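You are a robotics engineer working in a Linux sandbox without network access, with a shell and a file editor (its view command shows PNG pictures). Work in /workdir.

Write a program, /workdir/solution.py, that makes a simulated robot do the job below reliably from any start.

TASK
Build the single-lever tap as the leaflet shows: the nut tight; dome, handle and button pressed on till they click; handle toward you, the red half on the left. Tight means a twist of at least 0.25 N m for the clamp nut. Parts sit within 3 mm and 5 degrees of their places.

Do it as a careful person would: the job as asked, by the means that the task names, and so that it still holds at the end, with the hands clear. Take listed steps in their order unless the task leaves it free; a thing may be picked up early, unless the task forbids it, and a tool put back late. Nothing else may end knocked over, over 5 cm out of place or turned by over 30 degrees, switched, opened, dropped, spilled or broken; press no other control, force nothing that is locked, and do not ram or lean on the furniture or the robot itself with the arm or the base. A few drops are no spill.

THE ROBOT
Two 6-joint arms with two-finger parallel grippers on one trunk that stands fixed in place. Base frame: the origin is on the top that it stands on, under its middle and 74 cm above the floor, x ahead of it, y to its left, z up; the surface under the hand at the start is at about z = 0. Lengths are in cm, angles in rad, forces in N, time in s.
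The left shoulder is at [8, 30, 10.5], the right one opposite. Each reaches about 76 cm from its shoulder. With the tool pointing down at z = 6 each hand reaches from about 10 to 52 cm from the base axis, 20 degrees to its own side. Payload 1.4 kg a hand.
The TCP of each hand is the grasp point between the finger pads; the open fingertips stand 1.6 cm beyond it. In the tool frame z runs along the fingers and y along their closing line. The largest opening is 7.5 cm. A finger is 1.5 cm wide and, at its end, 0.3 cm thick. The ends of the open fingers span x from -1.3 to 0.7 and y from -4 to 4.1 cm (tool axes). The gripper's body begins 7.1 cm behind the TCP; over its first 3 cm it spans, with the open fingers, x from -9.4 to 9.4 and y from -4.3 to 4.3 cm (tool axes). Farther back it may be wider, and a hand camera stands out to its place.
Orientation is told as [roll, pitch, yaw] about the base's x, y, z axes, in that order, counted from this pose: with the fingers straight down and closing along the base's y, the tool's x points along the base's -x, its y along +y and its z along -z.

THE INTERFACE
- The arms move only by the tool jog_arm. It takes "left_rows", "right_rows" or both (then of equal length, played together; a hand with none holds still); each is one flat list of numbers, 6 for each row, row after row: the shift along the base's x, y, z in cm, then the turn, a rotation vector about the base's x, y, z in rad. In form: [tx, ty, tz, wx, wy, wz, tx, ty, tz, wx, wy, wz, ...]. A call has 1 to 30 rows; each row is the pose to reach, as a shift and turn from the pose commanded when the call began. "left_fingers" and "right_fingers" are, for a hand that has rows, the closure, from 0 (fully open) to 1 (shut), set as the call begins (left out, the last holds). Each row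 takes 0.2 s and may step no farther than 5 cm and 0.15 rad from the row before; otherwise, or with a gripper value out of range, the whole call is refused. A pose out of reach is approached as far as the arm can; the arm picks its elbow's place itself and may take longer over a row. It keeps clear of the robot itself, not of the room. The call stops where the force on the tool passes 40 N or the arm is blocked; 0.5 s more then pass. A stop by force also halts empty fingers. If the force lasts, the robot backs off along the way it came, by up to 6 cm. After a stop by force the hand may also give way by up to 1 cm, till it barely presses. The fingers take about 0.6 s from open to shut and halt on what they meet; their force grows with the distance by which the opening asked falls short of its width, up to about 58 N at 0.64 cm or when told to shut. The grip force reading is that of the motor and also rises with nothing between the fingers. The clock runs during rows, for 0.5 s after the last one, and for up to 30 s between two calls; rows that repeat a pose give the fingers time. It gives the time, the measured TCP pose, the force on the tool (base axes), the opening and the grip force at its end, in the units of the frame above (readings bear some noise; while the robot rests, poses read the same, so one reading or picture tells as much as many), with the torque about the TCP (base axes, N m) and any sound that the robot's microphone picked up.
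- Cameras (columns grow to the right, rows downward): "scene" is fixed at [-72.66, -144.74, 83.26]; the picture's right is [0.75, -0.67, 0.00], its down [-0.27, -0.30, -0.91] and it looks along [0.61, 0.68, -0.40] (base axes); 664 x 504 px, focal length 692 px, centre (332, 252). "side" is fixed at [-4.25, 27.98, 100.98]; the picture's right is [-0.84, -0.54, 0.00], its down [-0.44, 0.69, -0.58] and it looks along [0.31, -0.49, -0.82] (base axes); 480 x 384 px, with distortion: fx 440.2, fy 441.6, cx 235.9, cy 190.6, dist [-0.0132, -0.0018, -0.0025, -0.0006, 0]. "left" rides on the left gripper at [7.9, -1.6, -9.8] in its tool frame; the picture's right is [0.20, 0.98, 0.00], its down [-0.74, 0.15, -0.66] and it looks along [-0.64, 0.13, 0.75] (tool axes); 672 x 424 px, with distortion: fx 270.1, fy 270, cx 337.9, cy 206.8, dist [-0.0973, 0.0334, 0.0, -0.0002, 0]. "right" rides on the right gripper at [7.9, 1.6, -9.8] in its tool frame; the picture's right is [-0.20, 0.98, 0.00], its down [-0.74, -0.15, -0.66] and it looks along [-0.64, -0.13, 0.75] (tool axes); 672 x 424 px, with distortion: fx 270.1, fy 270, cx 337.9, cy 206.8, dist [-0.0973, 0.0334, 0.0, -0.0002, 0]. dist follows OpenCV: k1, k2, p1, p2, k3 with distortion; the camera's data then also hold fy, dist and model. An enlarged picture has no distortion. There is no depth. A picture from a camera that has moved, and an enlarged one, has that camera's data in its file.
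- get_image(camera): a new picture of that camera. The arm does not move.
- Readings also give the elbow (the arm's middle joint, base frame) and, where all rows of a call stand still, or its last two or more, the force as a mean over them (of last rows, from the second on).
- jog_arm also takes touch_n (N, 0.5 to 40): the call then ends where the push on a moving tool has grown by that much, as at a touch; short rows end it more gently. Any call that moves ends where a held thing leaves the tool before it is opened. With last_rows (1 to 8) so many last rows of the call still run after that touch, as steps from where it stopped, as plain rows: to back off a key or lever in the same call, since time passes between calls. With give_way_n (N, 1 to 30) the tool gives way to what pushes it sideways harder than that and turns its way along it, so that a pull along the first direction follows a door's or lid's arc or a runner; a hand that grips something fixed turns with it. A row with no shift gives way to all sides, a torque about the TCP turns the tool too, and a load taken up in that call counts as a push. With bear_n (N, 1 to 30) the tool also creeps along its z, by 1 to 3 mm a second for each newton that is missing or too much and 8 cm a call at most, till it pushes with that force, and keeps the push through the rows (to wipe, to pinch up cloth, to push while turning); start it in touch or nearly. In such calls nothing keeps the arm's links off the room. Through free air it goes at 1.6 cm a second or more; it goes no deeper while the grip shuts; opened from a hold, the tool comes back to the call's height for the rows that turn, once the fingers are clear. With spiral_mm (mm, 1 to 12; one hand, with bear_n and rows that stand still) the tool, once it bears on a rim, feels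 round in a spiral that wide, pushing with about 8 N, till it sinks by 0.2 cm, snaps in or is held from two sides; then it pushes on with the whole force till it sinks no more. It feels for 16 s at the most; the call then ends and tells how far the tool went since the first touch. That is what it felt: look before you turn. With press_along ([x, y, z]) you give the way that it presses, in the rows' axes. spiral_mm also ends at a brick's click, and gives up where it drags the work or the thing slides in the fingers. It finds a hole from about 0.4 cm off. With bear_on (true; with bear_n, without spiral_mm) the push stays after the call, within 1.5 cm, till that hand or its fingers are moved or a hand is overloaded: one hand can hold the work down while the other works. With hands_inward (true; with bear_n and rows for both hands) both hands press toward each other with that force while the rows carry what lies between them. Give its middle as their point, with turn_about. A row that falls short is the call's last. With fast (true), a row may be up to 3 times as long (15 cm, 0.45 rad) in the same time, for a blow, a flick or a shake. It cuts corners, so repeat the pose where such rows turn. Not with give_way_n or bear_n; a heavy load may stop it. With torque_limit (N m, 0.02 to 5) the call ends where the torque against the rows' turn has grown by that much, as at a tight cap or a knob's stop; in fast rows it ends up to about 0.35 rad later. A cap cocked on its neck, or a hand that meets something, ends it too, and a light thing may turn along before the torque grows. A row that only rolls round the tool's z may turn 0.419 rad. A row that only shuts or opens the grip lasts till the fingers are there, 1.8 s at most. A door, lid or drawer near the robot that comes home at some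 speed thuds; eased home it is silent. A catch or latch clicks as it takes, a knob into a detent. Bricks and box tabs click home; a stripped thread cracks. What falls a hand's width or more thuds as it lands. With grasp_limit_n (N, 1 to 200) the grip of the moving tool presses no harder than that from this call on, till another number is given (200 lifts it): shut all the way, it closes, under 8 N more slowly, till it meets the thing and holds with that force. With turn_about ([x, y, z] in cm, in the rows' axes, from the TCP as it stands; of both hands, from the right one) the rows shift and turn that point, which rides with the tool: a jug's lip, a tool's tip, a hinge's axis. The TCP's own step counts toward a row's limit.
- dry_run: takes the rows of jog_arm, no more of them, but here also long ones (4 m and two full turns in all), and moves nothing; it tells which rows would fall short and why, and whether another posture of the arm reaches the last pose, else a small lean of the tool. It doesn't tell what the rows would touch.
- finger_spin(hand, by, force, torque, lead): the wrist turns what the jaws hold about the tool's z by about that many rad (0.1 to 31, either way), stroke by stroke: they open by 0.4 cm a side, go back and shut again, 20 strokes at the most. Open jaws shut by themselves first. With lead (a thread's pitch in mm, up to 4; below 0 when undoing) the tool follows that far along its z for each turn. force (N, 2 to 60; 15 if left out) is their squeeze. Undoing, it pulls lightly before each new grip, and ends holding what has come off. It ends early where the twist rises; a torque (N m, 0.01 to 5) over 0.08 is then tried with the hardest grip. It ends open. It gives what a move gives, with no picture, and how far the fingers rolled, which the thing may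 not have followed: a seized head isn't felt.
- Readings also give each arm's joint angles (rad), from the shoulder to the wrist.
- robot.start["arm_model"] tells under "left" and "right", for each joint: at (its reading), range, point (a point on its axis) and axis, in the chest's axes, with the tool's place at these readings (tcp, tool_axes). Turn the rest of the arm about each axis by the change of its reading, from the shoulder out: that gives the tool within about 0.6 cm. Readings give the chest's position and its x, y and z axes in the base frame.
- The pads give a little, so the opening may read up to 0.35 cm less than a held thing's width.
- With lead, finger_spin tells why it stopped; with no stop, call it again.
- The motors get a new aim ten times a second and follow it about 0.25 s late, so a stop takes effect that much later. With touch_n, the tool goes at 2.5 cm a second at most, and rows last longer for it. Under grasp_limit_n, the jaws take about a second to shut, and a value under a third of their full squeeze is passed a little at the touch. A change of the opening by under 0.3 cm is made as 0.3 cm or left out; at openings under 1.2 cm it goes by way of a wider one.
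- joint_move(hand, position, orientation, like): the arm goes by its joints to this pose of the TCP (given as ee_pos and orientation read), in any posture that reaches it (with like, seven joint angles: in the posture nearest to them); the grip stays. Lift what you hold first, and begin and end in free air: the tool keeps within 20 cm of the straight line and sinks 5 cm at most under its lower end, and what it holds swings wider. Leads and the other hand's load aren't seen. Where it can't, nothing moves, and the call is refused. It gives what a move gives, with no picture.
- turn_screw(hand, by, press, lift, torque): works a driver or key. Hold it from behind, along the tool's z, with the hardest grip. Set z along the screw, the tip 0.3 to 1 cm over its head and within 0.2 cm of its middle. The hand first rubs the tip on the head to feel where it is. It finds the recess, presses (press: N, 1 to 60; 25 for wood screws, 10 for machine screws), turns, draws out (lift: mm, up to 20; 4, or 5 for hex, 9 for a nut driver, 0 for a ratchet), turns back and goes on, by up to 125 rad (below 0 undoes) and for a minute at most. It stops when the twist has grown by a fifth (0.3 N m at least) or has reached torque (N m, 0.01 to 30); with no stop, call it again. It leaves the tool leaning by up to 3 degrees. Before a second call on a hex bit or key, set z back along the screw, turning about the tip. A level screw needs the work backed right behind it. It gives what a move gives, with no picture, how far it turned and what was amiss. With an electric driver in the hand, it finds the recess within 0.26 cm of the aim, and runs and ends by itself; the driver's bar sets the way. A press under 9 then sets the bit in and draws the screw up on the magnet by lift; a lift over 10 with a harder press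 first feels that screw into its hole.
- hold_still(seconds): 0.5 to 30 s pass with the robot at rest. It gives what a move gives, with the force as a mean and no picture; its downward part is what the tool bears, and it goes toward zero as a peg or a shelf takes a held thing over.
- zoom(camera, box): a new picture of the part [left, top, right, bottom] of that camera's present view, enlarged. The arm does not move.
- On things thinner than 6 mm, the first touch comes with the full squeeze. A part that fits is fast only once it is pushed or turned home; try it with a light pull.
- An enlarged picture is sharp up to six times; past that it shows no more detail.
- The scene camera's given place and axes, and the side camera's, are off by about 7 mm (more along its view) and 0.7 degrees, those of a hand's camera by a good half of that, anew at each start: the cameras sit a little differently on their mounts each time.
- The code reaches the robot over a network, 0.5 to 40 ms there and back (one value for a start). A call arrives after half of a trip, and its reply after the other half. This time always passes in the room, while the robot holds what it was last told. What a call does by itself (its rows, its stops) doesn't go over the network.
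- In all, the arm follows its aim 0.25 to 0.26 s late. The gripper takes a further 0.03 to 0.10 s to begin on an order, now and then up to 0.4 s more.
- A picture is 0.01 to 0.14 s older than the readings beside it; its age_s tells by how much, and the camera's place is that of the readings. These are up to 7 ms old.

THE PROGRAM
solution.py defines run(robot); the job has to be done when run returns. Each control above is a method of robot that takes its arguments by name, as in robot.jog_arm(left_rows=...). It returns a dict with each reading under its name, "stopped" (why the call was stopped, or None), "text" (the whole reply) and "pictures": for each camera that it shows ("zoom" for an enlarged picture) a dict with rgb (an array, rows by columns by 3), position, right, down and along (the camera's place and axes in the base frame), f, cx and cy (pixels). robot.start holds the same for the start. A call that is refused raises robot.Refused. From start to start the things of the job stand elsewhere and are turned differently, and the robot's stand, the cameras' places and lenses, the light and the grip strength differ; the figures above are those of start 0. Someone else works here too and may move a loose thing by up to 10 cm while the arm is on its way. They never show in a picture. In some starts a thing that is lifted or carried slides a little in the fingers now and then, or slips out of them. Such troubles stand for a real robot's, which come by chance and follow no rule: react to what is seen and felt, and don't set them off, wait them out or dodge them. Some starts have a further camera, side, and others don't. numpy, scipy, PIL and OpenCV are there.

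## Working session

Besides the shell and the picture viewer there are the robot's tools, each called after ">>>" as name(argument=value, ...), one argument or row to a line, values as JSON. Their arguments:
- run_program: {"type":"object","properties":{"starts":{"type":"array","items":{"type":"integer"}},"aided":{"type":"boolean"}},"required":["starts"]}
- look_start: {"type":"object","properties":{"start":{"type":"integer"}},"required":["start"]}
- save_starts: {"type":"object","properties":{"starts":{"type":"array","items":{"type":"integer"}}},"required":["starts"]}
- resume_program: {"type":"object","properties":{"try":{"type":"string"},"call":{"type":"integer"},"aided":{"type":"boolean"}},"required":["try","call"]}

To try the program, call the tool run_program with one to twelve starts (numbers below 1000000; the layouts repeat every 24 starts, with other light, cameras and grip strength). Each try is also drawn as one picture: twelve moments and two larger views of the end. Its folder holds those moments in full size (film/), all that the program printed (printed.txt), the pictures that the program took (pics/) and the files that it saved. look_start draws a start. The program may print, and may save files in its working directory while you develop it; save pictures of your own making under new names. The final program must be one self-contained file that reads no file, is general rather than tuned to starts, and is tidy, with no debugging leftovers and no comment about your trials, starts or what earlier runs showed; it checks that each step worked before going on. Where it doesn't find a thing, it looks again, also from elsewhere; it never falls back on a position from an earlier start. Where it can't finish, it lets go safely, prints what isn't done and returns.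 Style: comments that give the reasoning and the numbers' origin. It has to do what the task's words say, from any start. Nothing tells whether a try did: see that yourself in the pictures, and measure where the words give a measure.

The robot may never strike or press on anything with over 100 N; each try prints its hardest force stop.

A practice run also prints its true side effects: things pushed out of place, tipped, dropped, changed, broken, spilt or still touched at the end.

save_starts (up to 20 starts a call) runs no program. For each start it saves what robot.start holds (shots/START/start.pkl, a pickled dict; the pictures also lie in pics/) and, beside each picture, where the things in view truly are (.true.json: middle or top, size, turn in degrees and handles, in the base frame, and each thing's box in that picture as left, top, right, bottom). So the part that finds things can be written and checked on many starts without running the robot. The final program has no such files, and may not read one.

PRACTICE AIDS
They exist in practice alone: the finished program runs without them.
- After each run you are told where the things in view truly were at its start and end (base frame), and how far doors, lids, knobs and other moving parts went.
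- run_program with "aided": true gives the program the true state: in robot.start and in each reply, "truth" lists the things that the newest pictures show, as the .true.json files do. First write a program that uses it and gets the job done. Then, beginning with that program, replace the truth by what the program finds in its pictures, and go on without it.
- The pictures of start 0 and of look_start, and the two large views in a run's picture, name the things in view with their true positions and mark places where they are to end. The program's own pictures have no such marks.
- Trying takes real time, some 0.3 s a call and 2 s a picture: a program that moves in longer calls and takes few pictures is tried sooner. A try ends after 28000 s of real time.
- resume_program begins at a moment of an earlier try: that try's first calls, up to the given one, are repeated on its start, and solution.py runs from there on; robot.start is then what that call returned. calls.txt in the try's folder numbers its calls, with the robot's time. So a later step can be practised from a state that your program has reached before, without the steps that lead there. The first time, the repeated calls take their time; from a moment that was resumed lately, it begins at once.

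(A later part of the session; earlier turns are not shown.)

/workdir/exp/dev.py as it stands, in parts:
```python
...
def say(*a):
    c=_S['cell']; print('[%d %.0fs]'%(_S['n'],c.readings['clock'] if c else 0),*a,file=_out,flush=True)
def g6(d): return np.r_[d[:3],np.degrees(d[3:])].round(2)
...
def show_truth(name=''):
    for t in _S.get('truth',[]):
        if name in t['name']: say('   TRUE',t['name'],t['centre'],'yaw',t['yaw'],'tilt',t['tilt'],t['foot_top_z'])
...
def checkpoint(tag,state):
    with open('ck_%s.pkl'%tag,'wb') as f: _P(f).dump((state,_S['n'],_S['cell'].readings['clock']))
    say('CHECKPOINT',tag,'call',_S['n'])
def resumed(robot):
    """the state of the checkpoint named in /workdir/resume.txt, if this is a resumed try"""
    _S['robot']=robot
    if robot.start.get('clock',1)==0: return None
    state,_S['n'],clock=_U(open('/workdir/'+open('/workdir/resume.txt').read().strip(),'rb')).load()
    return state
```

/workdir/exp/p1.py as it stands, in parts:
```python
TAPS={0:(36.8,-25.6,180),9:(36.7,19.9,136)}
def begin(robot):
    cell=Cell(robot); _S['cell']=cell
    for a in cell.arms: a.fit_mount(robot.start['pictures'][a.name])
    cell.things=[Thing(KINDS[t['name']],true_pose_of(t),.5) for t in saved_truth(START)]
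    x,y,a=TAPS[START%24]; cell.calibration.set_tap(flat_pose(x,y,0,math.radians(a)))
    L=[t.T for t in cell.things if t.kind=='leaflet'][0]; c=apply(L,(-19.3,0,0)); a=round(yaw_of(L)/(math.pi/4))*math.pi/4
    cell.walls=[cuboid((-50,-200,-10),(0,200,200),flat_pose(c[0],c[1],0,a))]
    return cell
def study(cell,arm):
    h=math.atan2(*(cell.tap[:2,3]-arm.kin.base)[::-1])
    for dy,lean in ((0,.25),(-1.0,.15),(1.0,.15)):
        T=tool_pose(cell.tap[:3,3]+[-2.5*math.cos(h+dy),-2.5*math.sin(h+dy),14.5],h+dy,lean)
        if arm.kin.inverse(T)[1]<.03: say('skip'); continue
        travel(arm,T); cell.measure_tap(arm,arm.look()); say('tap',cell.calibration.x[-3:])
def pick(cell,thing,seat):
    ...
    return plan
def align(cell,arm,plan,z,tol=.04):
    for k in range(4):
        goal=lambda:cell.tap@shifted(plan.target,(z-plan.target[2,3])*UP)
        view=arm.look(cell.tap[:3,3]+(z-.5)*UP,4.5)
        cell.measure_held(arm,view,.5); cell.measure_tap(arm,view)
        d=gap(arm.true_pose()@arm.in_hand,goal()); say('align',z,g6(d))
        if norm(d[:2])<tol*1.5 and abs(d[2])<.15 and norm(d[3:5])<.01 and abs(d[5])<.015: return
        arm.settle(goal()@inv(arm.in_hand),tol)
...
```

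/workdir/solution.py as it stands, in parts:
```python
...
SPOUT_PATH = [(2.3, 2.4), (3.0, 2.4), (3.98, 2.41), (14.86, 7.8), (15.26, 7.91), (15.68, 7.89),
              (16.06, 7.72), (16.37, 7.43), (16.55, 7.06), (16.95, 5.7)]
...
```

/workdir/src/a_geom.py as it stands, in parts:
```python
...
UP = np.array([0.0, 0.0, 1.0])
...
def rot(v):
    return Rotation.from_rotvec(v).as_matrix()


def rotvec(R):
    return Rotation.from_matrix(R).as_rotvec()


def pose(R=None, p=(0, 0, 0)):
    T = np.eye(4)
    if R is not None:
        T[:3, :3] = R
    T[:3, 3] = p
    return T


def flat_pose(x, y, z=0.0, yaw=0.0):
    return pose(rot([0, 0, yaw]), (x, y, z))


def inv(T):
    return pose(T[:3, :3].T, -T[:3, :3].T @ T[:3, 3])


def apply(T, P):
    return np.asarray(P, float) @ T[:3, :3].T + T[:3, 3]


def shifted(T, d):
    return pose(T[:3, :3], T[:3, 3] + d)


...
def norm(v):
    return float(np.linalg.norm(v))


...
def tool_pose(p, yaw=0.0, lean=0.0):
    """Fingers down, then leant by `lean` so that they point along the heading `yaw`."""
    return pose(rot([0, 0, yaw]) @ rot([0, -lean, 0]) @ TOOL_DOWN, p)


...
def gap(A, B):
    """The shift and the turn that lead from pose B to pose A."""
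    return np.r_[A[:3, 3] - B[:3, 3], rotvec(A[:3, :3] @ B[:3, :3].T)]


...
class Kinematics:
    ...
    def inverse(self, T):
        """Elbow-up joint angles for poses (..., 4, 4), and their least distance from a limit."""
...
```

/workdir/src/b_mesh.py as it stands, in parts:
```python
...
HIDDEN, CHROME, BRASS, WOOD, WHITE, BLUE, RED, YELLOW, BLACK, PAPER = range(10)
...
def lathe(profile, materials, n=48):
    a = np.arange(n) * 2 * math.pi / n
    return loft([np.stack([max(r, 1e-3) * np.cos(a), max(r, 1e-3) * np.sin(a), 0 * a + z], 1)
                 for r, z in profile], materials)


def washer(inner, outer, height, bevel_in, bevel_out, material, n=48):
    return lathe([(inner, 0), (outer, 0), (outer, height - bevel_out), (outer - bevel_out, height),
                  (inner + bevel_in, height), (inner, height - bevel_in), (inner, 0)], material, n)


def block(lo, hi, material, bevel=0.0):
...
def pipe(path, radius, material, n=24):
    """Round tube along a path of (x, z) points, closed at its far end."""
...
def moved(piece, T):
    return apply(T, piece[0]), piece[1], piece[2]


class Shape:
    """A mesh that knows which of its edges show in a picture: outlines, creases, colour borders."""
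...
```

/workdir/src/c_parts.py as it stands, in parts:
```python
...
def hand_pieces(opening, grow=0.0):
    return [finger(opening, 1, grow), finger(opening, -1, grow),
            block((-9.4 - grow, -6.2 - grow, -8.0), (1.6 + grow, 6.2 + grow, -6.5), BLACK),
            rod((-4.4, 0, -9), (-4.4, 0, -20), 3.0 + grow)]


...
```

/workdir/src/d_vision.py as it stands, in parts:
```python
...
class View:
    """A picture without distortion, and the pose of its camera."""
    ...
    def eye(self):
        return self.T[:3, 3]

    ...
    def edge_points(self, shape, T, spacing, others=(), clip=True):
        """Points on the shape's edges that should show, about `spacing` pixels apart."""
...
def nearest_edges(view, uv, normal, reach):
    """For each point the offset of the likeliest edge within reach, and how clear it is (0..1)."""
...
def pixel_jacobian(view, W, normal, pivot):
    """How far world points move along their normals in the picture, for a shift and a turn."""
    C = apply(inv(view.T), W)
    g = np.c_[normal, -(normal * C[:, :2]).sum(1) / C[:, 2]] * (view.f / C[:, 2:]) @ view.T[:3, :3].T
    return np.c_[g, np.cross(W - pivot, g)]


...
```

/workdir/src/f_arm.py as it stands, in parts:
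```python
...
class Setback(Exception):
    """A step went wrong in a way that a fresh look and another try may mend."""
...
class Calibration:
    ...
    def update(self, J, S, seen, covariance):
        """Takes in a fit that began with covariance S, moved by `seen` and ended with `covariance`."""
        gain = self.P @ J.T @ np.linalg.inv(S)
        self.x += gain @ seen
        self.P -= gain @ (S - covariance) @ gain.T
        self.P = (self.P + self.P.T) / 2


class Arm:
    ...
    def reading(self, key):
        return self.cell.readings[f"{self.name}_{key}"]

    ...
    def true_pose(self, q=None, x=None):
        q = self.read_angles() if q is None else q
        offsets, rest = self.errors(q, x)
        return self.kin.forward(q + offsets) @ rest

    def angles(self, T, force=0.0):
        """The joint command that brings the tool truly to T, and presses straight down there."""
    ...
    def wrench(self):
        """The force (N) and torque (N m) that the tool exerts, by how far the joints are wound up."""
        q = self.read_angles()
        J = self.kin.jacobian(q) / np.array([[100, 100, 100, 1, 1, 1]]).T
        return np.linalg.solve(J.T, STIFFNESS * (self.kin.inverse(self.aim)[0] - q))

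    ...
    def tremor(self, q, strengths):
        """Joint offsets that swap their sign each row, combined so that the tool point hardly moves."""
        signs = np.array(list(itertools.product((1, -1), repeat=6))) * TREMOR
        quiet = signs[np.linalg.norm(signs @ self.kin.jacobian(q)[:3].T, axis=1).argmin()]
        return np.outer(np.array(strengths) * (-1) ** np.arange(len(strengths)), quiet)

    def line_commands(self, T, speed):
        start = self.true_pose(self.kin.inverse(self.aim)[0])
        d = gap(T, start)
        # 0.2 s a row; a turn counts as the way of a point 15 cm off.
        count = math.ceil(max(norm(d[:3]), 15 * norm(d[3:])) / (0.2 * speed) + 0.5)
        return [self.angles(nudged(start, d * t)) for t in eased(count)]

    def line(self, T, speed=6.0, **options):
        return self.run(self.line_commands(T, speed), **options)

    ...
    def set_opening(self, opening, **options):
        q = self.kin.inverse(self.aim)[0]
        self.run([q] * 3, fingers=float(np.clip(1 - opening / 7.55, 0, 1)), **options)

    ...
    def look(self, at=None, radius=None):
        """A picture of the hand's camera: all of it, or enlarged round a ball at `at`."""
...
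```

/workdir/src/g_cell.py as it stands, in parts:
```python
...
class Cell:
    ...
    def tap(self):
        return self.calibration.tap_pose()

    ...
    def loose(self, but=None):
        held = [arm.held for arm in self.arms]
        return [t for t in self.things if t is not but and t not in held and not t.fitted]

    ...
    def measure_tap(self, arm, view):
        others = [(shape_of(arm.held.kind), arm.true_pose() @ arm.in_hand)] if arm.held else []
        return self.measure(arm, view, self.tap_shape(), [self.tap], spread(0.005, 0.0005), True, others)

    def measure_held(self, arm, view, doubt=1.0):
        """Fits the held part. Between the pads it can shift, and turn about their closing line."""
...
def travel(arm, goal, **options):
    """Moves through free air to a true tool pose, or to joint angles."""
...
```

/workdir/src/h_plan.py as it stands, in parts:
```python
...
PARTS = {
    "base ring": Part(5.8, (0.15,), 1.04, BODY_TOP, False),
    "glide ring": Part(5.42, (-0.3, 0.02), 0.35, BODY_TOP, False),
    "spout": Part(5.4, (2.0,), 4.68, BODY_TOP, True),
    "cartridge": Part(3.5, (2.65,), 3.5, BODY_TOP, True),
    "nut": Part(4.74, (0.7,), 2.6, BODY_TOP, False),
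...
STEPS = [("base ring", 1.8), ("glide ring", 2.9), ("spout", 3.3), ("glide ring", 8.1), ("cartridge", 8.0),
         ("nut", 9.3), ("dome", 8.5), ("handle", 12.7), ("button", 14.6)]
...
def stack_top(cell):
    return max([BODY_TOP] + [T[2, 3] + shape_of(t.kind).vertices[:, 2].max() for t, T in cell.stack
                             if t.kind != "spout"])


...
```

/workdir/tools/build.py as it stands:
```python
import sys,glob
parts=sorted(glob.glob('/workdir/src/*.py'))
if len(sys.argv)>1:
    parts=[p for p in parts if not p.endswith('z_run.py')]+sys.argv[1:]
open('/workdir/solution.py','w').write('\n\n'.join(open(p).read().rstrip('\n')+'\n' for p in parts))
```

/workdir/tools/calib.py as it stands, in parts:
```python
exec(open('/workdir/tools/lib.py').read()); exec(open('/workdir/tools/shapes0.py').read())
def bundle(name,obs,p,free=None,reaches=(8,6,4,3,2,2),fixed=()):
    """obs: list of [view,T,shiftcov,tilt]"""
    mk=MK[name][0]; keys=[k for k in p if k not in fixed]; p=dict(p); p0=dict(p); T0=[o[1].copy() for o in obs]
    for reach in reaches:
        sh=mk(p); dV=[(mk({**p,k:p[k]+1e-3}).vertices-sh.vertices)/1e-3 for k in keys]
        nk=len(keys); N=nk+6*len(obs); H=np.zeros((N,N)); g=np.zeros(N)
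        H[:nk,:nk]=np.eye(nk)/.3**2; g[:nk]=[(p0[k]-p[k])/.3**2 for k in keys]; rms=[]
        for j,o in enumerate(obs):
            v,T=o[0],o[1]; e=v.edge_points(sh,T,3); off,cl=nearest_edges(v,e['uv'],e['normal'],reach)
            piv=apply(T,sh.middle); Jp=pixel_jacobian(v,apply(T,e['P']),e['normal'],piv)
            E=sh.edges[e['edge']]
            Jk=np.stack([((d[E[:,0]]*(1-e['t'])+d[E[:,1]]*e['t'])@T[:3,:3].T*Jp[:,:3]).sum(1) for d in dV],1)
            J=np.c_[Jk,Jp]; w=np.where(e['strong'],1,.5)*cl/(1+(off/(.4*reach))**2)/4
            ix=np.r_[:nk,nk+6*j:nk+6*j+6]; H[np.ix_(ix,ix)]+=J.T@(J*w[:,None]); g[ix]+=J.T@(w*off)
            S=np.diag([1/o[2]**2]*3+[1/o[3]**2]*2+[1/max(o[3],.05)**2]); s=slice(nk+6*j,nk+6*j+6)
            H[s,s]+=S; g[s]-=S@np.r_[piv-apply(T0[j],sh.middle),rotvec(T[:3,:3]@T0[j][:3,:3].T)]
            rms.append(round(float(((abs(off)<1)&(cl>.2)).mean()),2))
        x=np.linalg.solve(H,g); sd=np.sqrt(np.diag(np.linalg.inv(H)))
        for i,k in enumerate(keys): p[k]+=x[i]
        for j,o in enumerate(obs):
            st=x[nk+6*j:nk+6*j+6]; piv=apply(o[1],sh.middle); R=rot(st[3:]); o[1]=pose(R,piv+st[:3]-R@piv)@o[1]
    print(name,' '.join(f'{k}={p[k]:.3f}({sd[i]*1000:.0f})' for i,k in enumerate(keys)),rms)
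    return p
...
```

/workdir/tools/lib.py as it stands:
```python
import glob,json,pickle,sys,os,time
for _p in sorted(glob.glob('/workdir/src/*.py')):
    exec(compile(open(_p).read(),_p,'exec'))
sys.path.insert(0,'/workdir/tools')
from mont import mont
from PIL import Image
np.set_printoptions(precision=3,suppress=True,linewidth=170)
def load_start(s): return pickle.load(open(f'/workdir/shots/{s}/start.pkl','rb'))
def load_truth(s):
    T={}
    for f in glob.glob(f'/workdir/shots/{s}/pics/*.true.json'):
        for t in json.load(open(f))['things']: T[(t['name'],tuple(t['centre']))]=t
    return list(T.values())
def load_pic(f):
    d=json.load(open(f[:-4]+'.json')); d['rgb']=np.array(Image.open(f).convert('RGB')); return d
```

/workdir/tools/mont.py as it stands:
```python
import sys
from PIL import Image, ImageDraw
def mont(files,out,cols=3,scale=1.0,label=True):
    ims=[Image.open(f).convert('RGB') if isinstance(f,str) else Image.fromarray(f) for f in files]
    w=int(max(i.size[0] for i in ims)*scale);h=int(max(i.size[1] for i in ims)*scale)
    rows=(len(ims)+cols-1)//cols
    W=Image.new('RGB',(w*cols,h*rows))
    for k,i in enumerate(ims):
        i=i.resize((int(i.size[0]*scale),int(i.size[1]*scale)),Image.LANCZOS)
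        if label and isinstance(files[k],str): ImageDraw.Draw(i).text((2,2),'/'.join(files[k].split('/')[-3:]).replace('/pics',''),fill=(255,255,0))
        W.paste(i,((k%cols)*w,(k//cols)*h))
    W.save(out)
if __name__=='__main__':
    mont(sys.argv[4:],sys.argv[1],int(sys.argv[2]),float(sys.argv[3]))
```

```bash
cd /workdir; python - <<'E'
s=open('exp/p1.py').read()
head=s[:s.index('def align(')]
open('exp/p2.py','w').write(head+'''def goal(cell,plan,z,turn=0): return cell.tap@flat_pose(0,0,z-plan.target[2,3],turn)@plan.target
def at(cell,arm,plan,z,turn=0): return goal(cell,plan,z,turn)@inv(arm.in_hand)
def see(cell,arm,z):
    view=arm.look(cell.tap[:3,3]+z*UP,4.5)
    cell.measure_held(arm,view,.5); cell.measure_tap(arm,view)
def align(cell,arm,plan,z,tol=.07):
    for k in range(4):
        see(cell,arm,z-.5)
        d=gap(arm.true_pose()@arm.in_hand,goal(cell,plan,z)); say('align',z,g6(d))
        if norm(d[:2])<tol and abs(d[2])<.2 and norm(d[3:5])<.012 and abs(d[5])<.02: return
        T=at(cell,arm,plan,z); q=arm.angles(T)
        arm.run([*arm.line_commands(T,4)[:-1],*(q+arm.tremor(q,np.linspace(1,0,10)))])
def state(cell,arm,plan,tag):
    P=inv(cell.tap)@arm.true_pose()@arm.in_hand
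    say(tag,'z %.2f'%P[2,3],g6(gap(P,shifted(plan.target,(P[2,3]-plan.target[2,3])*UP))),'W',arm.wrench(),'F',arm.reading('ft_force'),arm.reading('wrist_torque'),'op',arm.opening)
    return P[2,3]
def play(cell,arm,plan,zs,Fs,turns=0,tr=.8,**o):
    zs,Fs,turns=np.broadcast_arrays(zs,Fs,turns)
    qs=np.array([arm.angles(at(cell,arm,plan,z,t),F) for z,F,t in zip(zs,Fs,turns)]); qs=np.r_[qs,qs[-1:],qs[-1:]]; n=len(qs)
    return arm.run(qs+arm.tremor(qs[0],tr*np.minimum(np.arange(n)[::-1]/4,1)),**o)
def engage(cell,arm,plan,entry):
    for attempt in range(4):
        align(cell,arm,plan,entry+.4)
        z=state(cell,arm,plan,'before')
        play(cell,arm,plan,np.r_[np.linspace(z,entry-.1,5),[entry-.1]*6],np.r_[[0]*5,1,2,3,4,4,4]); z=state(cell,arm,plan,'engaged?')
        if z<entry-.35: return z
        see(cell,arm,z); z=state(cell,arm,plan,'stuck'); show_truth(arm.held.kind)
        arm.line(at(cell,arm,plan,entry+.4),3)
    raise Setback('no entry')
def put(cell,thing,seat,plan):
    arm=plan.arm; part=PARTS[thing.kind]; top=stack_top(cell)
    travel(arm,at(cell,arm,plan,top+1.5))
    if top>part.entry+.1:
        align(cell,arm,plan,top+.5,.12)
    z=engage(cell,arm,plan,part.entry)
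    low=max(seat,2.9)
    play(cell,arm,plan,np.linspace(z,z-.3,4),0); see(cell,arm,z); z=state(cell,arm,plan,'on')
    play(cell,arm,plan,np.linspace(z,low,int((z-low)/.5)+3),0); z=state(cell,arm,plan,'down')
    if low==seat: play(cell,arm,plan,[low]*4,[2,4,4,4]); z=state(cell,arm,plan,'push4')
    return z
def release(cell,arm,thing,plan,z):
    arm.run([arm.angles(at(cell,arm,plan,z))]*2)
    see(cell,arm,z+1); z=state(cell,arm,plan,'end'); show_truth(thing.kind)
    T=arm.true_pose()
    arm.set_opening(min(PARTS[thing.kind].width+1.4,7.5)); arm.held=None; thing.fitted=True
    cell.stack.append((thing,plan.target))
    arm.line(shifted(T,max(stack_top(cell)+3-T[2,3],3)*UP),5)
    show_truth(thing.kind)
def portraits(cell,arm):
    h=math.atan2(*(cell.tap[:2,3]-arm.kin.base)[::-1]); top=stack_top(cell); k=0
    for dy,lean,back,up in ((0,.35,2.5,3),(-1.1,.3,3.5,3),(1.1,.3,3.5,3),(0,.75,7,-1)):
        T=tool_pose(cell.tap[:3,3]+[-back*math.cos(h+dy),-back*math.sin(h+dy),top+up],h+dy,lean)
        try:
            if arm.kin.inverse(T)[1]<.03: raise Setback('reach')
            travel(arm,T,fingers=0)
        except Setback as e: say('skip',e); continue
        cell.measure_tap(arm,arm.look(cell.tap[:3,3]+(top/2+1.5)*UP,top/2+.5)); say('portrait',_S['k'])
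def run(robot):
    st=resumed(robot)
    if st: cell=_S['cell']=st['cell']; cell.readings=robot.start
    else:
        cell=begin(robot)
        arm=min(cell.arms,key=lambda a:norm(a.kin.base-cell.tap[:2,3]))
        for a in cell.arms: a.line(shifted(a.true_pose(),1.5*UP))
        study(cell,arm); portraits(cell,arm)
    for i in range(len(cell.stack),6):
        kind,seat=STEPS[i]
        checkpoint('step%d'%i,dict(cell=cell))
        thing=[t for t in cell.loose() if t.kind==kind][0]
        plan=pick(cell,thing,seat); arm=plan.arm
        if kind=='nut':
            travel(arm,at(cell,arm,plan,stack_top(cell)+1.5)); align(cell,arm,plan,stack_top(cell)+.5,.12)
            checkpoint('nut',dict(cell=cell,plan=plan)); return
        z=put(cell,thing,seat,plan)
        release(cell,arm,thing,plan,z)
        if i>=2: portraits(cell,arm)
''')
E
sed -i 's/TAPS={0:(36.8,-25.6,180),9:(36.7,19.9,136)}/TAPS={0:(36.8,-25.6,180),9:(36.5,19.45,136)}/' exp/p2.py
python tools/build.py exp/dev.py exp/p2.py
```

```text
(no output)
```

>>> run_program(
  starts=[9],
  aided=true,
)

```text
start 9: the program ran to its end; ended at 315 s after 173 calls; force stops 0; side effects: tap nut is still touched; picture: runs/011_start9/film.png
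truly, at the start (base frame, cm): base ring middle [46.7, 13.2, 0.6], turned -161.0 degrees; glide ring middle [41.0, 53.4, 1.8], turned -12.0 degrees; tap spout middle [55.7, 31.9, 5.8], turned 152.0 degrees; glide ring middle [39.0, 44.6, 1.8], turned -12.0 degrees; tap cartridge middle [22.3, 28.7, 3.0], turned 20.0 degrees; clamp nut middle [22.6, -4.4, 1.3], turned -67.0 degrees; dome cover middle [35.4, -0.6, 1.8], turned 173.0 degrees; tap handle middle [27.7, 8.6, 1.7], turned 68.0 degrees; red and blue button middle [41.0, 7.1, 0.5], turned -89.0 degrees; ribbed board middle [40.0, 49.0, 0.8], turned -102.0 degrees; single-lever tap leaflet middle [60.5, 1.7, 13.3], turned -135.0 degrees; peg board middle [55.2, 30.9, 2.9], turned -118.0 degrees
truly, at the end (base frame, cm): base ring middle [36.4, 19.5, 2.3], turned -180.0 degrees; glide ring middle [36.5, 19.4, 3.1], turned -61.0 degrees; tap spout middle [30.9, 24.7, 7.7], turned -133.0 degrees; glide ring middle [36.5, 19.5, 8.3], turned -42.0 degrees; tap cartridge middle [36.3, 19.6, 11.0], turned -135.0 degrees; clamp nut middle [36.3, 19.5, 15.8], turned -15.0 degrees; dome cover middle [35.4, -0.6, 1.8], turned 173.0 degrees; tap handle middle [27.7, 8.6, 1.7], turned 68.0 degrees; red and blue button middle [41.0, 7.1, 0.5], turned -89.0 degrees; peg board middle [55.0, 31.0, 2.9], turned -119.0 degrees; single-lever tap leaflet middle [60.5, 1.7, 13.3], turned -135.0 degrees; ribbed board middle [40.1, 48.8, 0.8], turned -100.0 degrees
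```

```bash
cd /workdir; grep -v "   fit" runs/011_start9/out.txt | cut -c1-200
```

```text
[4 6s] tap [35.93 19.4   2.44]
[6 9s] tap [35.87 19.46  2.42]
[8 13s] tap [35.86 19.36  2.41]
[10 17s] portrait 4
[12 20s] portrait 5
[14 26s] portrait 6
[16 29s] portrait 7
[16 29s] CHECKPOINT step0 call 16
[17 31s] plan base ring left 1.19 lean 0.36 (array([0.41, 0.54, 1.56, 0.72, 1.74, 0.46]), np.float64(0.8131141341740102))
[21 41s] at grasp [ 0.02  0.01  0.03 -0.1  -0.1  -0.13]
[22 42s] opening 5.66 59.0 [ 0.02 -0.    0.04  0.01 -0.08 -0.09]
[24 44s]    TRUE base ring [46.4, 13.3, 4.8] yaw -161.0 tilt 1 [4.1, 5.4]
[24 44s] opening 5.66
[26 47s] align 10.700000000000001 [-0.05  0.05  1.16 -0.04 -0.27  0.05]
[28 50s] align 10.700000000000001 [-0.16  0.1  -0.18  0.01  0.46 -0.14]
[30 52s] align 10.700000000000001 [-0.12  0.13 -0.14  0.29  0.31  0.07]
[32 55s] align 10.700000000000001 [-0.19  0.06 -0.2   0.14  0.66 -0.04]
[33 58s] before z 10.53 [ 0.19  0.08  0.    0.24 -0.37 -0.15] W [ 1.4  -0.89  1.57  0.21  0.4   0.05] F [-0.7, 0.3, -0.5] [-0.01, -0.02, -0.02] op 5.66
[34 61s] engaged? z 9.36 [ 0.08  0.06  0.    0.69 -0.83  0.06] W [-0.5  -0.57  1.14  0.26  0.26  0.04] F [0.6, -0.1, -1.0] [0.01, -0.02, 0.0] op 5.66
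[36 63s] on z 8.97 [ 0.06 -0.01  0.    0.1  -0.04  0.11] W [ 0.72 -0.58  1.1   0.15  0.24  0.01] F [-0.5, -0.1, -0.4] [-0.03, -0.03, 0.02] op 5.66
[37 67s] down z 2.93 [0.06 0.03 0.   0.29 0.1  0.05] W [ 0.41 -1.29 -0.19  0.28  0.08  0.06] F [-0.7, 0.1, 0.0] [-0.01, 0.04, 0.0] op 5.66
[39 68s] end z 2.94 [ 0.05 -0.03  0.   -0.    0.43  0.12] W [ 0.74 -1.38  0.21  0.31  0.19  0.06] F [0.0, 0.2, -0.9] [0.02, 0.02, -0.02] op 5.66
[39 68s]    TRUE base ring [36.4, 19.5, 3.5] yaw -180.0 tilt 0 [2.9, 4.0]
[41 72s]    TRUE base ring [36.4, 19.5, 2.4] yaw -180.0 tilt 0 [1.8, 2.9]
[41 72s] CHECKPOINT step1 call 41
[41 72s] plan glide ring left 1.41 lean 0.36 (array([-0.59,  0.44,  1.67,  0.68,  1.57, -0.01]), np.float64(0.8607453242137524))
[45 82s] at grasp [-0.04  0.03  0.06 -0.2   0.16  0.09]
[46 83s] opening 5.37 58.4 [0.03 0.04 0.08 0.12 0.12 0.  ]
[48 85s]    TRUE glide ring [40.8, 53.4, 6.2] yaw -12.0 tilt 0 [6.0, 6.5]
[48 85s]    TRUE glide ring [39.2, 44.4, 1.8] yaw -11.0 tilt 0 [1.6, 2.0]
[48 85s] opening 5.37
[50 89s] align 10.700000000000001 [-0.    0.18  1.23 -0.13 -0.48 -0.13]
[52 92s] align 10.700000000000001 [-0.07 -0.06 -0.05 -0.08  0.44  0.07]
[54 95s] align 10.700000000000001 [-0.09  0.03 -0.08 -0.01  0.35 -0.09]
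[56 98s] align 10.700000000000001 [ 0.01  0.05  0.02  0.17 -0.    0.25]
[56 98s] before z 10.72 [ 0.03 -0.04  0.   -0.12 -0.12  0.25] W [-0.93 -0.18 -0.71 -0.03 -0.26 -0.01] F [1.5, -0.4, 0.0] [0.03, -0.03, 0.05] op 5.37
[57 101s] engaged? z 9.51 [ 0.08  0.13  0.    0.67 -0.81 -0.04] W [-0.78  0.37 -0.22  0.05  0.05  0.01] F [1.3, 0.6, -0.2] [-0.01, -0.03, 0.02] op 5.37
[59 103s] on z 9.33 [ 0.08 -0.02  0.   -0.45  0.66 -0.17] W [ 0.67 -1.53  0.03  0.32  0.16  0.08] F [3.1, -0.9, 0.6] [0.04, 0.01, 0.02] op 5.37
[60 107s] down z 3.32 [0.02 0.03 0.   0.02 0.17 0.01] W [-0.27  0.37 -3.37 -0.17 -0.35 -0.01] F [0.4, -1.1, 2.5] [0.06, 0.06, -0.03] op 5.37
[61 109s] push4 z 3.23 [ 0.06  0.04  0.   -0.15 -0.02 -0.17] W [ 0.51  0.3  -6.54 -0.14 -0.09 -0.  ] F [1.0, -1.7, 6.3] [0.2, 0.01, 0.04] op 5.37
[63 110s] end z 3.26 [ 0.01 -0.05  0.    0.37 -0.82  0.03] W [ 0.36 -0.16 -0.75 -0.01  0.02  0.01] F [-1.9, -0.1, -0.3] [0.02, -0.06, 0.03] op 5.37
[63 110s]    TRUE glide ring [36.5, 19.5, 3.4] yaw -60.0 tilt 1 [3.2, 3.7]
[63 110s]    TRUE glide ring [39.2, 44.4, 1.8] yaw -11.0 tilt 0 [1.6, 2.0]
[65 114s]    TRUE glide ring [36.4, 19.5, 3.1] yaw -60.0 tilt 0 [2.9, 3.3]
[65 114s]    TRUE glide ring [39.2, 44.4, 1.8] yaw -11.0 tilt 0 [1.6, 2.0]
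[65 114s] CHECKPOINT step2 call 65
[65 114s] plan spout left 1.5 lean 0.48 (array([ 0.01,  0.69,  1.19,  1.11,  1.1 , -1.22]), np.float64(0.42360413031890043))
[71 129s] at grasp [-0.02  0.04 -0.04  0.04  0.16  0.2 ]
[72 130s] opening 5.48 59.1 [-0.05  0.03 -0.04  0.04  0.16  0.09]
[74 132s]    TRUE tap spout [55.3, 32.0, 10.1] yaw 152.0 tilt 2 [5.2, 15.0]
[74 132s] opening 5.48
[76 136s] align 10.700000000000001 [-0.47 -0.12  0.45 -0.41 -2.46 -1.05]
[78 139s] align 10.700000000000001 [-0.14 -0.1  -0.42  0.27 -1.29  0.59]
[80 142s] align 10.700000000000001 [-0.04 -0.09 -0.43 -0.19 -0.14  0.29]
[82 145s] align 10.700000000000001 [-0.04 -0.08 -0.42 -0.23  0.34  0.16]
[83 148s] before z 10.20 [ 0.02  0.05  0.    0.44 -0.38  0.24] W [ 0.63 -0.59  3.69  0.23  0.42  0.02] F [-0.2, 0.7, -2.4] [-0.1, -0.15, 0.04] op 5.48
[84 151s] engaged? z 8.94 [ 0.07  0.08  0.    0.91 -0.96  0.25] W [ 1.87 -2.01  5.6   0.65  1.21  0.13] F [0.0, 0.0, -4.0] [-0.14, -0.18, -0.04] op 5.48
[86 152s] on z 8.18 [ 0.03  0.07  0.    0.41 -0.19  0.09] W [ 1.4  -0.92  3.81  0.31  0.62  0.04] F [1.1, -0.5, -2.1] [-0.12, -0.12, 0.03] op 5.48
[87 156s] down z 3.34 [0.05 0.07 0.   0.12 0.25 0.23] W [ 3.18 -1.4   1.04  0.36  0.83  0.04] F [1.0, -0.1, 0.3] [0.01, -0.04, 0.02] op 5.48
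[88 158s] push4 z 3.29 [ 0.07  0.17  0.    0.16  0.02 -0.11] W [ 2.55 -0.36 -3.29  0.14  0.64  0.02] F [0.6, -0.1, 5.0] [0.07, -0.11, 0.0] op 5.48
[90 159s] end z 3.33 [ 0.03  0.08  0.   -0.14  0.73 -0.29] W [ 2.01 -1.07  0.2   0.23  0.49  0.03] F [1.6, -1.0, 2.0] [-0.02, -0.01, 0.07] op 5.48
[90 159s]    TRUE tap spout [31.2, 24.9, 7.8] yaw -136.0 tilt 0 [3.2, 12.4]
[92 162s]    TRUE tap spout [31.1, 25.0, 7.7] yaw -136.0 tilt 2 [2.9, 12.5]
[94 165s] portrait 50
[96 168s] portrait 51
[98 174s] portrait 52
[100 179s] portrait 53
[100 179s] CHECKPOINT step3 call 100
[100 179s] plan glide ring left 1.39 lean 0.36 (array([-0.42,  0.22,  1.96,  0.6 ,  1.53, -0.1 ]), np.float64(0.9359827719639415))
[106 194s] at grasp [-0.03 -0.13 -0.02  0.26  0.14 -0.34]
[107 196s] opening 5.22 58.4 [-0.   -0.1  -0.01  0.14  0.03 -0.29]
[109 197s]    TRUE glide ring [36.5, 19.4, 3.1] yaw -61.0 tilt 0 [2.9, 3.3]
[109 197s]    TRUE glide ring [39.2, 44.4, 6.5] yaw -11.0 tilt 1 [6.2, 6.7]
[109 197s] opening 5.22
[111 201s] align 10.700000000000001 [ 0.18  0.06  1.27 -0.3  -0.42  0.17]
[113 204s] align 10.700000000000001 [ 0.01  0.01 -0.06 -0.41  0.21  0.22]
[113 204s] before z 10.64 [-0.   -0.02  0.    0.44  0.14  0.22] W [ 0.08 -1.    0.5   0.26  0.06  0.05] F [-1.2, 0.3, 0.1] [-0.01, 0.03, 0.01] op 5.22
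[114 207s] engaged? z 9.49 [ 0.02  0.07  0.    0.6  -0.68 -0.16] W [-1.8   0.22 -0.25  0.06 -0.14  0.05] F [1.7, -0.4, -0.5] [-0.01, -0.01, 0.0] op 5.22
[116 209s] on z 9.31 [-0.04 -0.09  0.    0.12  0.31 -0.25] W [-0.74 -1.84 -0.85  0.36 -0.21  0.12] F [1.4, -1.7, 0.9] [0.03, 0.04, -0.01] op 5.22
[117 211s] down z 8.50 [-0.07 -0.12  0.   -0.16  0.57  0.05] W [-1.17 -0.7  -2.75  0.05 -0.44  0.05] F [-0.2, -0.5, 2.9] [0.08, -0.01, 0.01] op 5.22
[118 213s] push4 z 8.44 [-0.04 -0.05  0.   -0.03  0.61 -0.08] W [ 0.91 -1.57 -5.41  0.3   0.15  0.08] F [-0.1, -0.2, 5.4] [0.08, -0.01, -0.03] op 5.22
[120 214s] end z 8.55 [-0.05 -0.07  0.    0.02  0.59 -0.02] W [ 2.34 -2.47  1.44  0.56  0.74  0.12] F [-2.9, 0.5, -0.1] [0.0, -0.02, 0.01] op 5.22
[120 214s]    TRUE glide ring [36.5, 19.4, 3.2] yaw -61.0 tilt 1 [2.9, 3.4]
[120 214s]    TRUE glide ring [36.5, 19.5, 8.7] yaw -45.0 tilt 1 [8.5, 9.0]
[122 217s]    TRUE glide ring [36.5, 19.4, 3.1] yaw -61.0 tilt 0 [2.9, 3.3]
[122 217s]    TRUE glide ring [36.5, 19.5, 8.4] yaw -45.0 tilt 2 [8.1, 8.6]
[124 219s] portrait 64
[126 223s] portrait 65
[128 228s] portrait 66
[130 232s] portrait 67
[130 232s] CHECKPOINT step4 call 130
[130 232s] plan cartridge left 3.93 lean -0.15 (array([ 0.52, -0.42,  2.52,  1.06,  1.72, -1.48]), np.float64(0.47858442217017827))
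[134 244s] at grasp [ 0.01  0.05 -0.02 -0.12  0.32  0.15]
[135 245s] opening 3.29 58.7 [ 0.02  0.05 -0.03 -0.09  0.43 -0.01]
[137 247s]    TRUE tap cartridge [22.3, 28.6, 7.9] yaw 20.0 tilt 0 [4.8, 10.9]
[137 247s] opening 3.29
[140 255s] align 10.700000000000001 [-0.16  0.23  1.07  0.67 -0.41  0.19]
[142 259s] align 10.700000000000001 [-0.02  0.06 -0.09  0.24  0.08 -0.09]
[142 259s] before z 10.61 [ 0.06 -0.02  0.   -0.11 -0.23 -0.09] W [ 1.03 -0.2   0.94  0.05  0.27 -0.11] F [-0.3, -0.4, -1.6] [-0.02, -0.01, -0.01] op 3.29
[143 262s] engaged? z 9.39 [ 0.25 -0.1   0.    0.14 -1.32  0.04] W [-0.19  0.38  0.07  0.09  0.1  -0.03] F [1.1, -1.1, -0.6] [-0.05, -0.02, -0.03] op 3.29
[145 264s] on z 8.96 [ 0.04 -0.06  0.    0.15  0.2   0.65] W [ 1.27 -0.28  1.17  0.09  0.35 -0.12] F [3.9, -0.5, -0.1] [0.03, -0.03, 0.03] op 3.29
[146 266s] down z 8.05 [ 0.1  -0.01  0.   -0.18 -0.21  0.23] W [ 1.01  0.33 -0.23 -0.11  0.2  -0.13] F [-1.5, 0.6, -0.4] [-0.06, -0.01, 0.02] op 3.29
[147 268s] push4 z 7.78 [ 0.21  0.02  0.   -0.23 -0.54  0.08] W [ 3.28  0.46 -1.61  0.03  0.82 -0.28] F [0.1, -1.0, 1.6] [-0.05, -0.03, 0.0] op 3.29
[149 269s] end z 7.82 [ 0.1  -0.02  0.   -0.01  0.28  0.62] W [ 2.4   0.36  0.58 -0.05  0.56 -0.21] F [0.8, -0.3, 0.3] [0.03, 0.06, -0.01] op 3.29
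[149 269s]    TRUE tap cartridge [36.3, 19.7, 11.0] yaw -135.0 tilt 0 [8.0, 14.0]
[151 272s]    TRUE tap cartridge [36.3, 19.6, 11.0] yaw -135.0 tilt 0 [8.0, 14.0]
[153 277s] portrait 78
[155 280s] portrait 79
[157 286s] portrait 80
[159 289s] portrait 81
[159 289s] CHECKPOINT step5 call 159
[159 289s] plan nut left 1.08 lean 0.36 (array([ 1.12,  0.31,  1.87,  0.6 ,  1.55, -0.05]), np.float64(0.9372924855154459))
[164 302s] at grasp [ 0.04  0.05  0.05  0.1  -0.17  0.11]
[165 304s] opening 4.62 59.1 [ 0.09 -0.04  0.09 -0.22 -0.1   0.08]
[167 306s]    TRUE clamp nut [22.5, -4.3, 5.6] yaw -67.0 tilt 1 [4.2, 6.9]
[167 306s] opening 4.62
[169 309s] align 14.6 [-0.   -0.28  0.9   0.32  0.15 -0.28]
[171 312s] align 14.6 [-0.04  0.03 -0.21  0.15  0.24 -0.02]
[173 315s] align 14.6 [-0.07 -0.02 -0.17  0.25  0.23 -0.03]
[173 315s] CHECKPOINT nut call 173
```

```bash
cd /workdir; python tools/mont.py /tmp/m.png 2 1.0 runs/011_start9/o078_*.jpg runs/011_start9/o079_*.jpg runs/011_start9/o080_*.jpg runs/011_start9/o081_*.jpg
```

```text
(no output)
```

View /tmp/m.png

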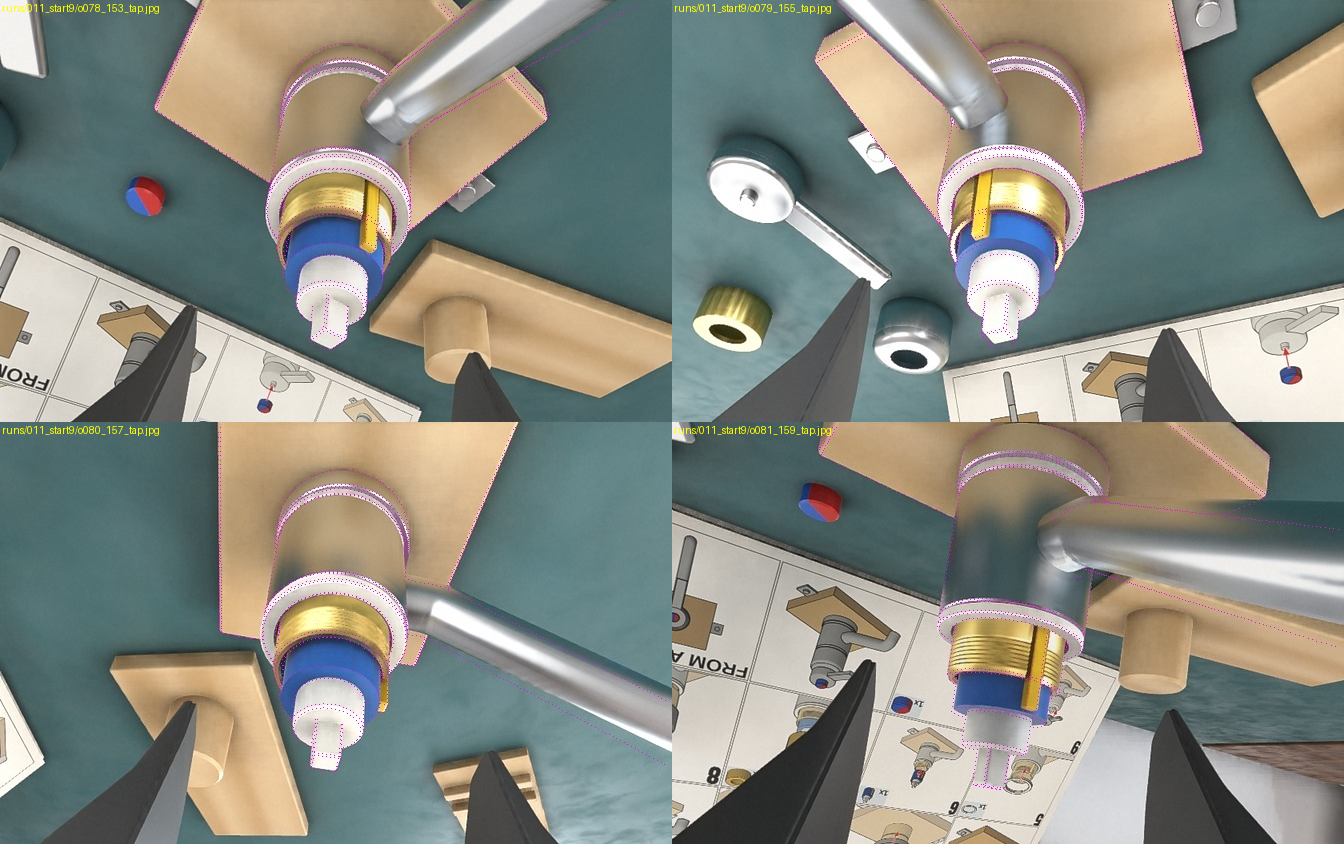

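```bash
cd /workdir; cat > tools/stack.py <<'E'
exec(open('/workdir/tools/lib.py').read())
def load_fit(f):
    d=pickle.load(open(f,'rb')); v=View.__new__(View); v.__dict__.update(d['view']); v.smooth=cv2.GaussianBlur(v.rgb.astype(np.float32),(0,0),.7)
    bl=[]
    for V,T in v.blockers:
        sh=Shape(*hand_pieces(3,.12)); op=2*np.abs(V[4:8,1]).min()
        o=min(d['opening'],key=lambda o:np.abs(Shape(*hand_pieces(o,.12)).vertices-V).max()); bl.append((Shape(*hand_pieces(o,.12)),T))
    v.blockers=bl; d['view']=v; return d
def bundle(mk,obs,p,fixed=(),reaches=(6,4,3,2,2,2),sd0=.15):
    keys=[k for k in p if k not in fixed]; p=dict(p); p0=dict(p); T0=[o[1].copy() for o in obs]
    for reach in reaches:
        sh={s:mk(p,s) for s in {o[2] for o in obs}}
        dV={s:[(mk({**p,k:p[k]+1e-3},s,True)-sh[s].vertices)/1e-3 for k in keys] for s in sh}
        nk=len(keys); N=nk+6*len(obs); H=np.zeros((N,N)); g=np.zeros(N)
        H[:nk,:nk]=np.eye(nk)/sd0**2; g[:nk]=[(p0[k]-p[k])/sd0**2 for k in keys]; rms=[]
        for j,(v,T,s) in enumerate(obs):
            e=v.edge_points(sh[s],T,2); off,cl=nearest_edges(v,e['uv'],e['normal'],reach)
            piv=apply(T,sh[s].middle); Jp=pixel_jacobian(v,apply(T,e['P']),e['normal'],piv); E=sh[s].edges[e['edge']]
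            Jk=np.stack([((d[E[:,0]]*(1-e['t'])+d[E[:,1]]*e['t'])@T[:3,:3].T*Jp[:,:3]).sum(1) for d in dV[s]],1)
            J=np.c_[Jk,Jp]; w=np.where(e['strong'],1,.3)*cl/(1+(off/(.4*reach))**2)/4
            ix=np.r_[:nk,nk+6*j:nk+6*j+6]; H[np.ix_(ix,ix)]+=J.T@(J*w[:,None]); g[ix]+=J.T@(w*off)
            S=np.diag([1/.15**2]*3+[1/.01**2]*3); sl=slice(nk+6*j,nk+6*j+6)
            H[sl,sl]+=S; g[sl]-=S@np.r_[piv-apply(T0[j],sh[s].middle),rotvec(T[:3,:3]@T0[j][:3,:3].T)]
            rms.append(round(float(((abs(off)<1)&(cl>.2)).mean()),2))
        x=np.linalg.solve(H,g); sd=np.sqrt(np.diag(np.linalg.inv(H)))
        for i,k in enumerate(keys): p[k]+=x[i]
        for j,o in enumerate(obs):
            st=x[nk+6*j:nk+6*j+6]; piv=apply(o[1],sh[o[2]].middle); R=rot(st[3:]); o[1]=pose(R,piv+st[:3]-R@piv)@o[1]
    print(' '.join(f'{k}={p[k]:.3f}({sd[i]*1000:.0f})' for i,k in enumerate(keys))); print(rms)
    return p
def place(p,n,z): return pose(rot([p.get(n+'a',0),p.get(n+'b',0),p.get(n+'c',0)]),(p.get(n+'x',0),p.get(n+'y',0),z))
def draw(view,sh,T,S=2):
    im=cv2.resize(view.rgb,None,fx=S,fy=S,interpolation=cv2.INTER_CUBIC)
    for u,v in view.edge_points(sh,T,2)['uv']: im[int((v+.5)*S),int((u+.5)*S)]=(255,0,255)
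    return im
E
cat > /tmp/b1.py <<'E'
exec(open('/workdir/tools/stack.py').read())
n=48
def mk(p,s,V=False):
    R=p['R'];h=p['h'];z=p['bz']
    prof=[(0,z-.5),(R,z-.5),(R,z),(R,p['o1']-.1),(R,p['o1']+.1),(R,p['o2']-.1),(R,p['o2']+.1),(R,h-p['bo']),(R-p['bo'],h),(p['r']+p['bi'],h),(p['r'],h-p['bi']),(p['r'],8),(0,8)]
    P=[lathe(prof,[HIDDEN,WOOD,BRASS,BLACK,BRASS,BLACK]+[BRASS]*5+[HIDDEN],n),block((p['x0'],-p['w'],0),(p['x1'],p['w'],z),WOOD,.1)]
    if s>=3:
        P+=[moved(washer(2.15,p['bR'],p['bh'],.08,.05,CHROME,n),place(p,'B',z)),moved(washer(p['gr'],p['gR'],p['gh'],.08,.05,WHITE,n),place(p,'G',z+p['bh']))]
        T=place(p,'S%d'%s,p['sz'])
        P+=[moved(washer(p['sr'],p['sR'],p['sh'],.1,.05,CHROME,n),T),moved(pipe(np.array(SPOUT_PATH)+[p['tx'],p['tz']],p['tr'],CHROME,24),T)]
    if s>=4: P+=[moved(washer(p['gr'],p['gR'],p['gh'],.08,.05,WHITE,n),T@place(p,'H',p['sh']))]
    if s>=5:
        T=place(p,'C',8.0); q=p['cs']
        P+=[moved(x,T) for x in (lathe([(0,.05),(p['cR'],.05),(p['cR'],p['ch']),(p['cn'],p['ch']),(p['cn'],p['cnh']-p['cb']),(p['cn']-p['cb'],p['cnh']),(0,p['cnh'])],[BLUE]*3+[WHITE]*3,n),block((-q,-q,4.3),(q,q,p['cH']),WHITE,.05),block((1.6,-p['rw'],.27),(p['ro'],p['rw'],p['rh']),YELLOW))]
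    return np.concatenate([x[0] for x in P]) if V else Shape(*P)
p=dict(R=2.1,h=10.3,bz=1.8,o1=4.0,o2=7.41,bo=.075,bi=.09,r=1.79,x0=-5.5,x1=5.5,w=7,bR=2.9,bh=1.1,gr=2.15,gR=2.75,gh=.38,sz=3.3,sr=2.16,sR=2.75,sh=4.77,tx=0,tz=0,tr=1.05,cR=1.75,ch=3.5,cn=1.21,cnh=4.72,cb=.08,cs=.452,cH=6.05,rw=.22,ro=2.03,rh=3.38)
for k in ('Bx','By','Gx','Gy','Hx','Hy','Cx','Cy','Cc'): p[k]=0
for s in (3,4,5):
    for c in 'xyabc': p['S%d'%s+c]=0
    p['S%db'%s]=.025
obs=[]
for s,ks in ((0,(1,2,3,4,5,6,7)),(3,range(50,54)),(4,range(64,68)),(5,range(78,82))):
    for k in ks:
        d=load_fit('/workdir/runs/011_start9/o%03d.pkl'%k); obs.append([d['view'],d['T'],s])
p=bundle(mk,obs,p,fixed=('w','bz'),reaches=(12,8,6,4,3,2,2,2))
mont([draw(o[0],mk(p,o[2]),o[1])[100:800,300:1100] for o in (obs[6],obs[10],obs[15],obs[18])],'/tmp/m.png',2)
E
time python /tmp/b1.py
```

```text
R=2.100(2) h=10.302(5) o1=4.015(6) o2=7.415(6) bo=0.074(3) bi=0.093(3) r=1.789(3) x0=-5.492(6) x1=5.480(6) bR=2.894(3) bh=1.083(5) gr=2.131(4) gR=2.777(2) gh=0.441(4) sz=3.389(5) sr=2.170(4) sR=2.750(2) sh=4.749(6) tx=-0.191(18) tz=-0.163(9) tr=1.057(1) cR=1.735(6) ch=3.415(10) cn=1.204(5) cnh=4.616(14) cb=0.001(12) cs=0.447(5) cH=6.008(13) rw=0.259(10) ro=2.011(13) rh=3.269(26) Bx=0.026(5) By=-0.019(4) Gx=-0.118(5) Gy=-0.006(4) Hx=-0.024(5) Hy=-0.011(6) Cx=0.078(8) Cy=-0.055(7) Cc=-0.006(5) S3x=-0.075(6) S3y=0.011(5) S3a=0.002(1) S3b=0.030(1) S3c=-0.022(1) S4x=-0.079(6) S4y=0.009(5) S4a=0.002(1) S4b=0.032(1) S4c=-0.025(1) S5x=-0.078(8) S5y=-0.029(7) S5a=-0.008(2) S5b=0.031(1) S5c=0.028(1)
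[0.81, 0.85, 0.74, 0.89, 0.85, 0.83, 0.86, 0.83, 0.85, 0.81, 0.77, 0.72, 0.76, 0.74, 0.76, 0.82, 0.77, 0.77, 0.8]
real	0m13.076s
user	0m20.866s
sys	0m0.268s
```

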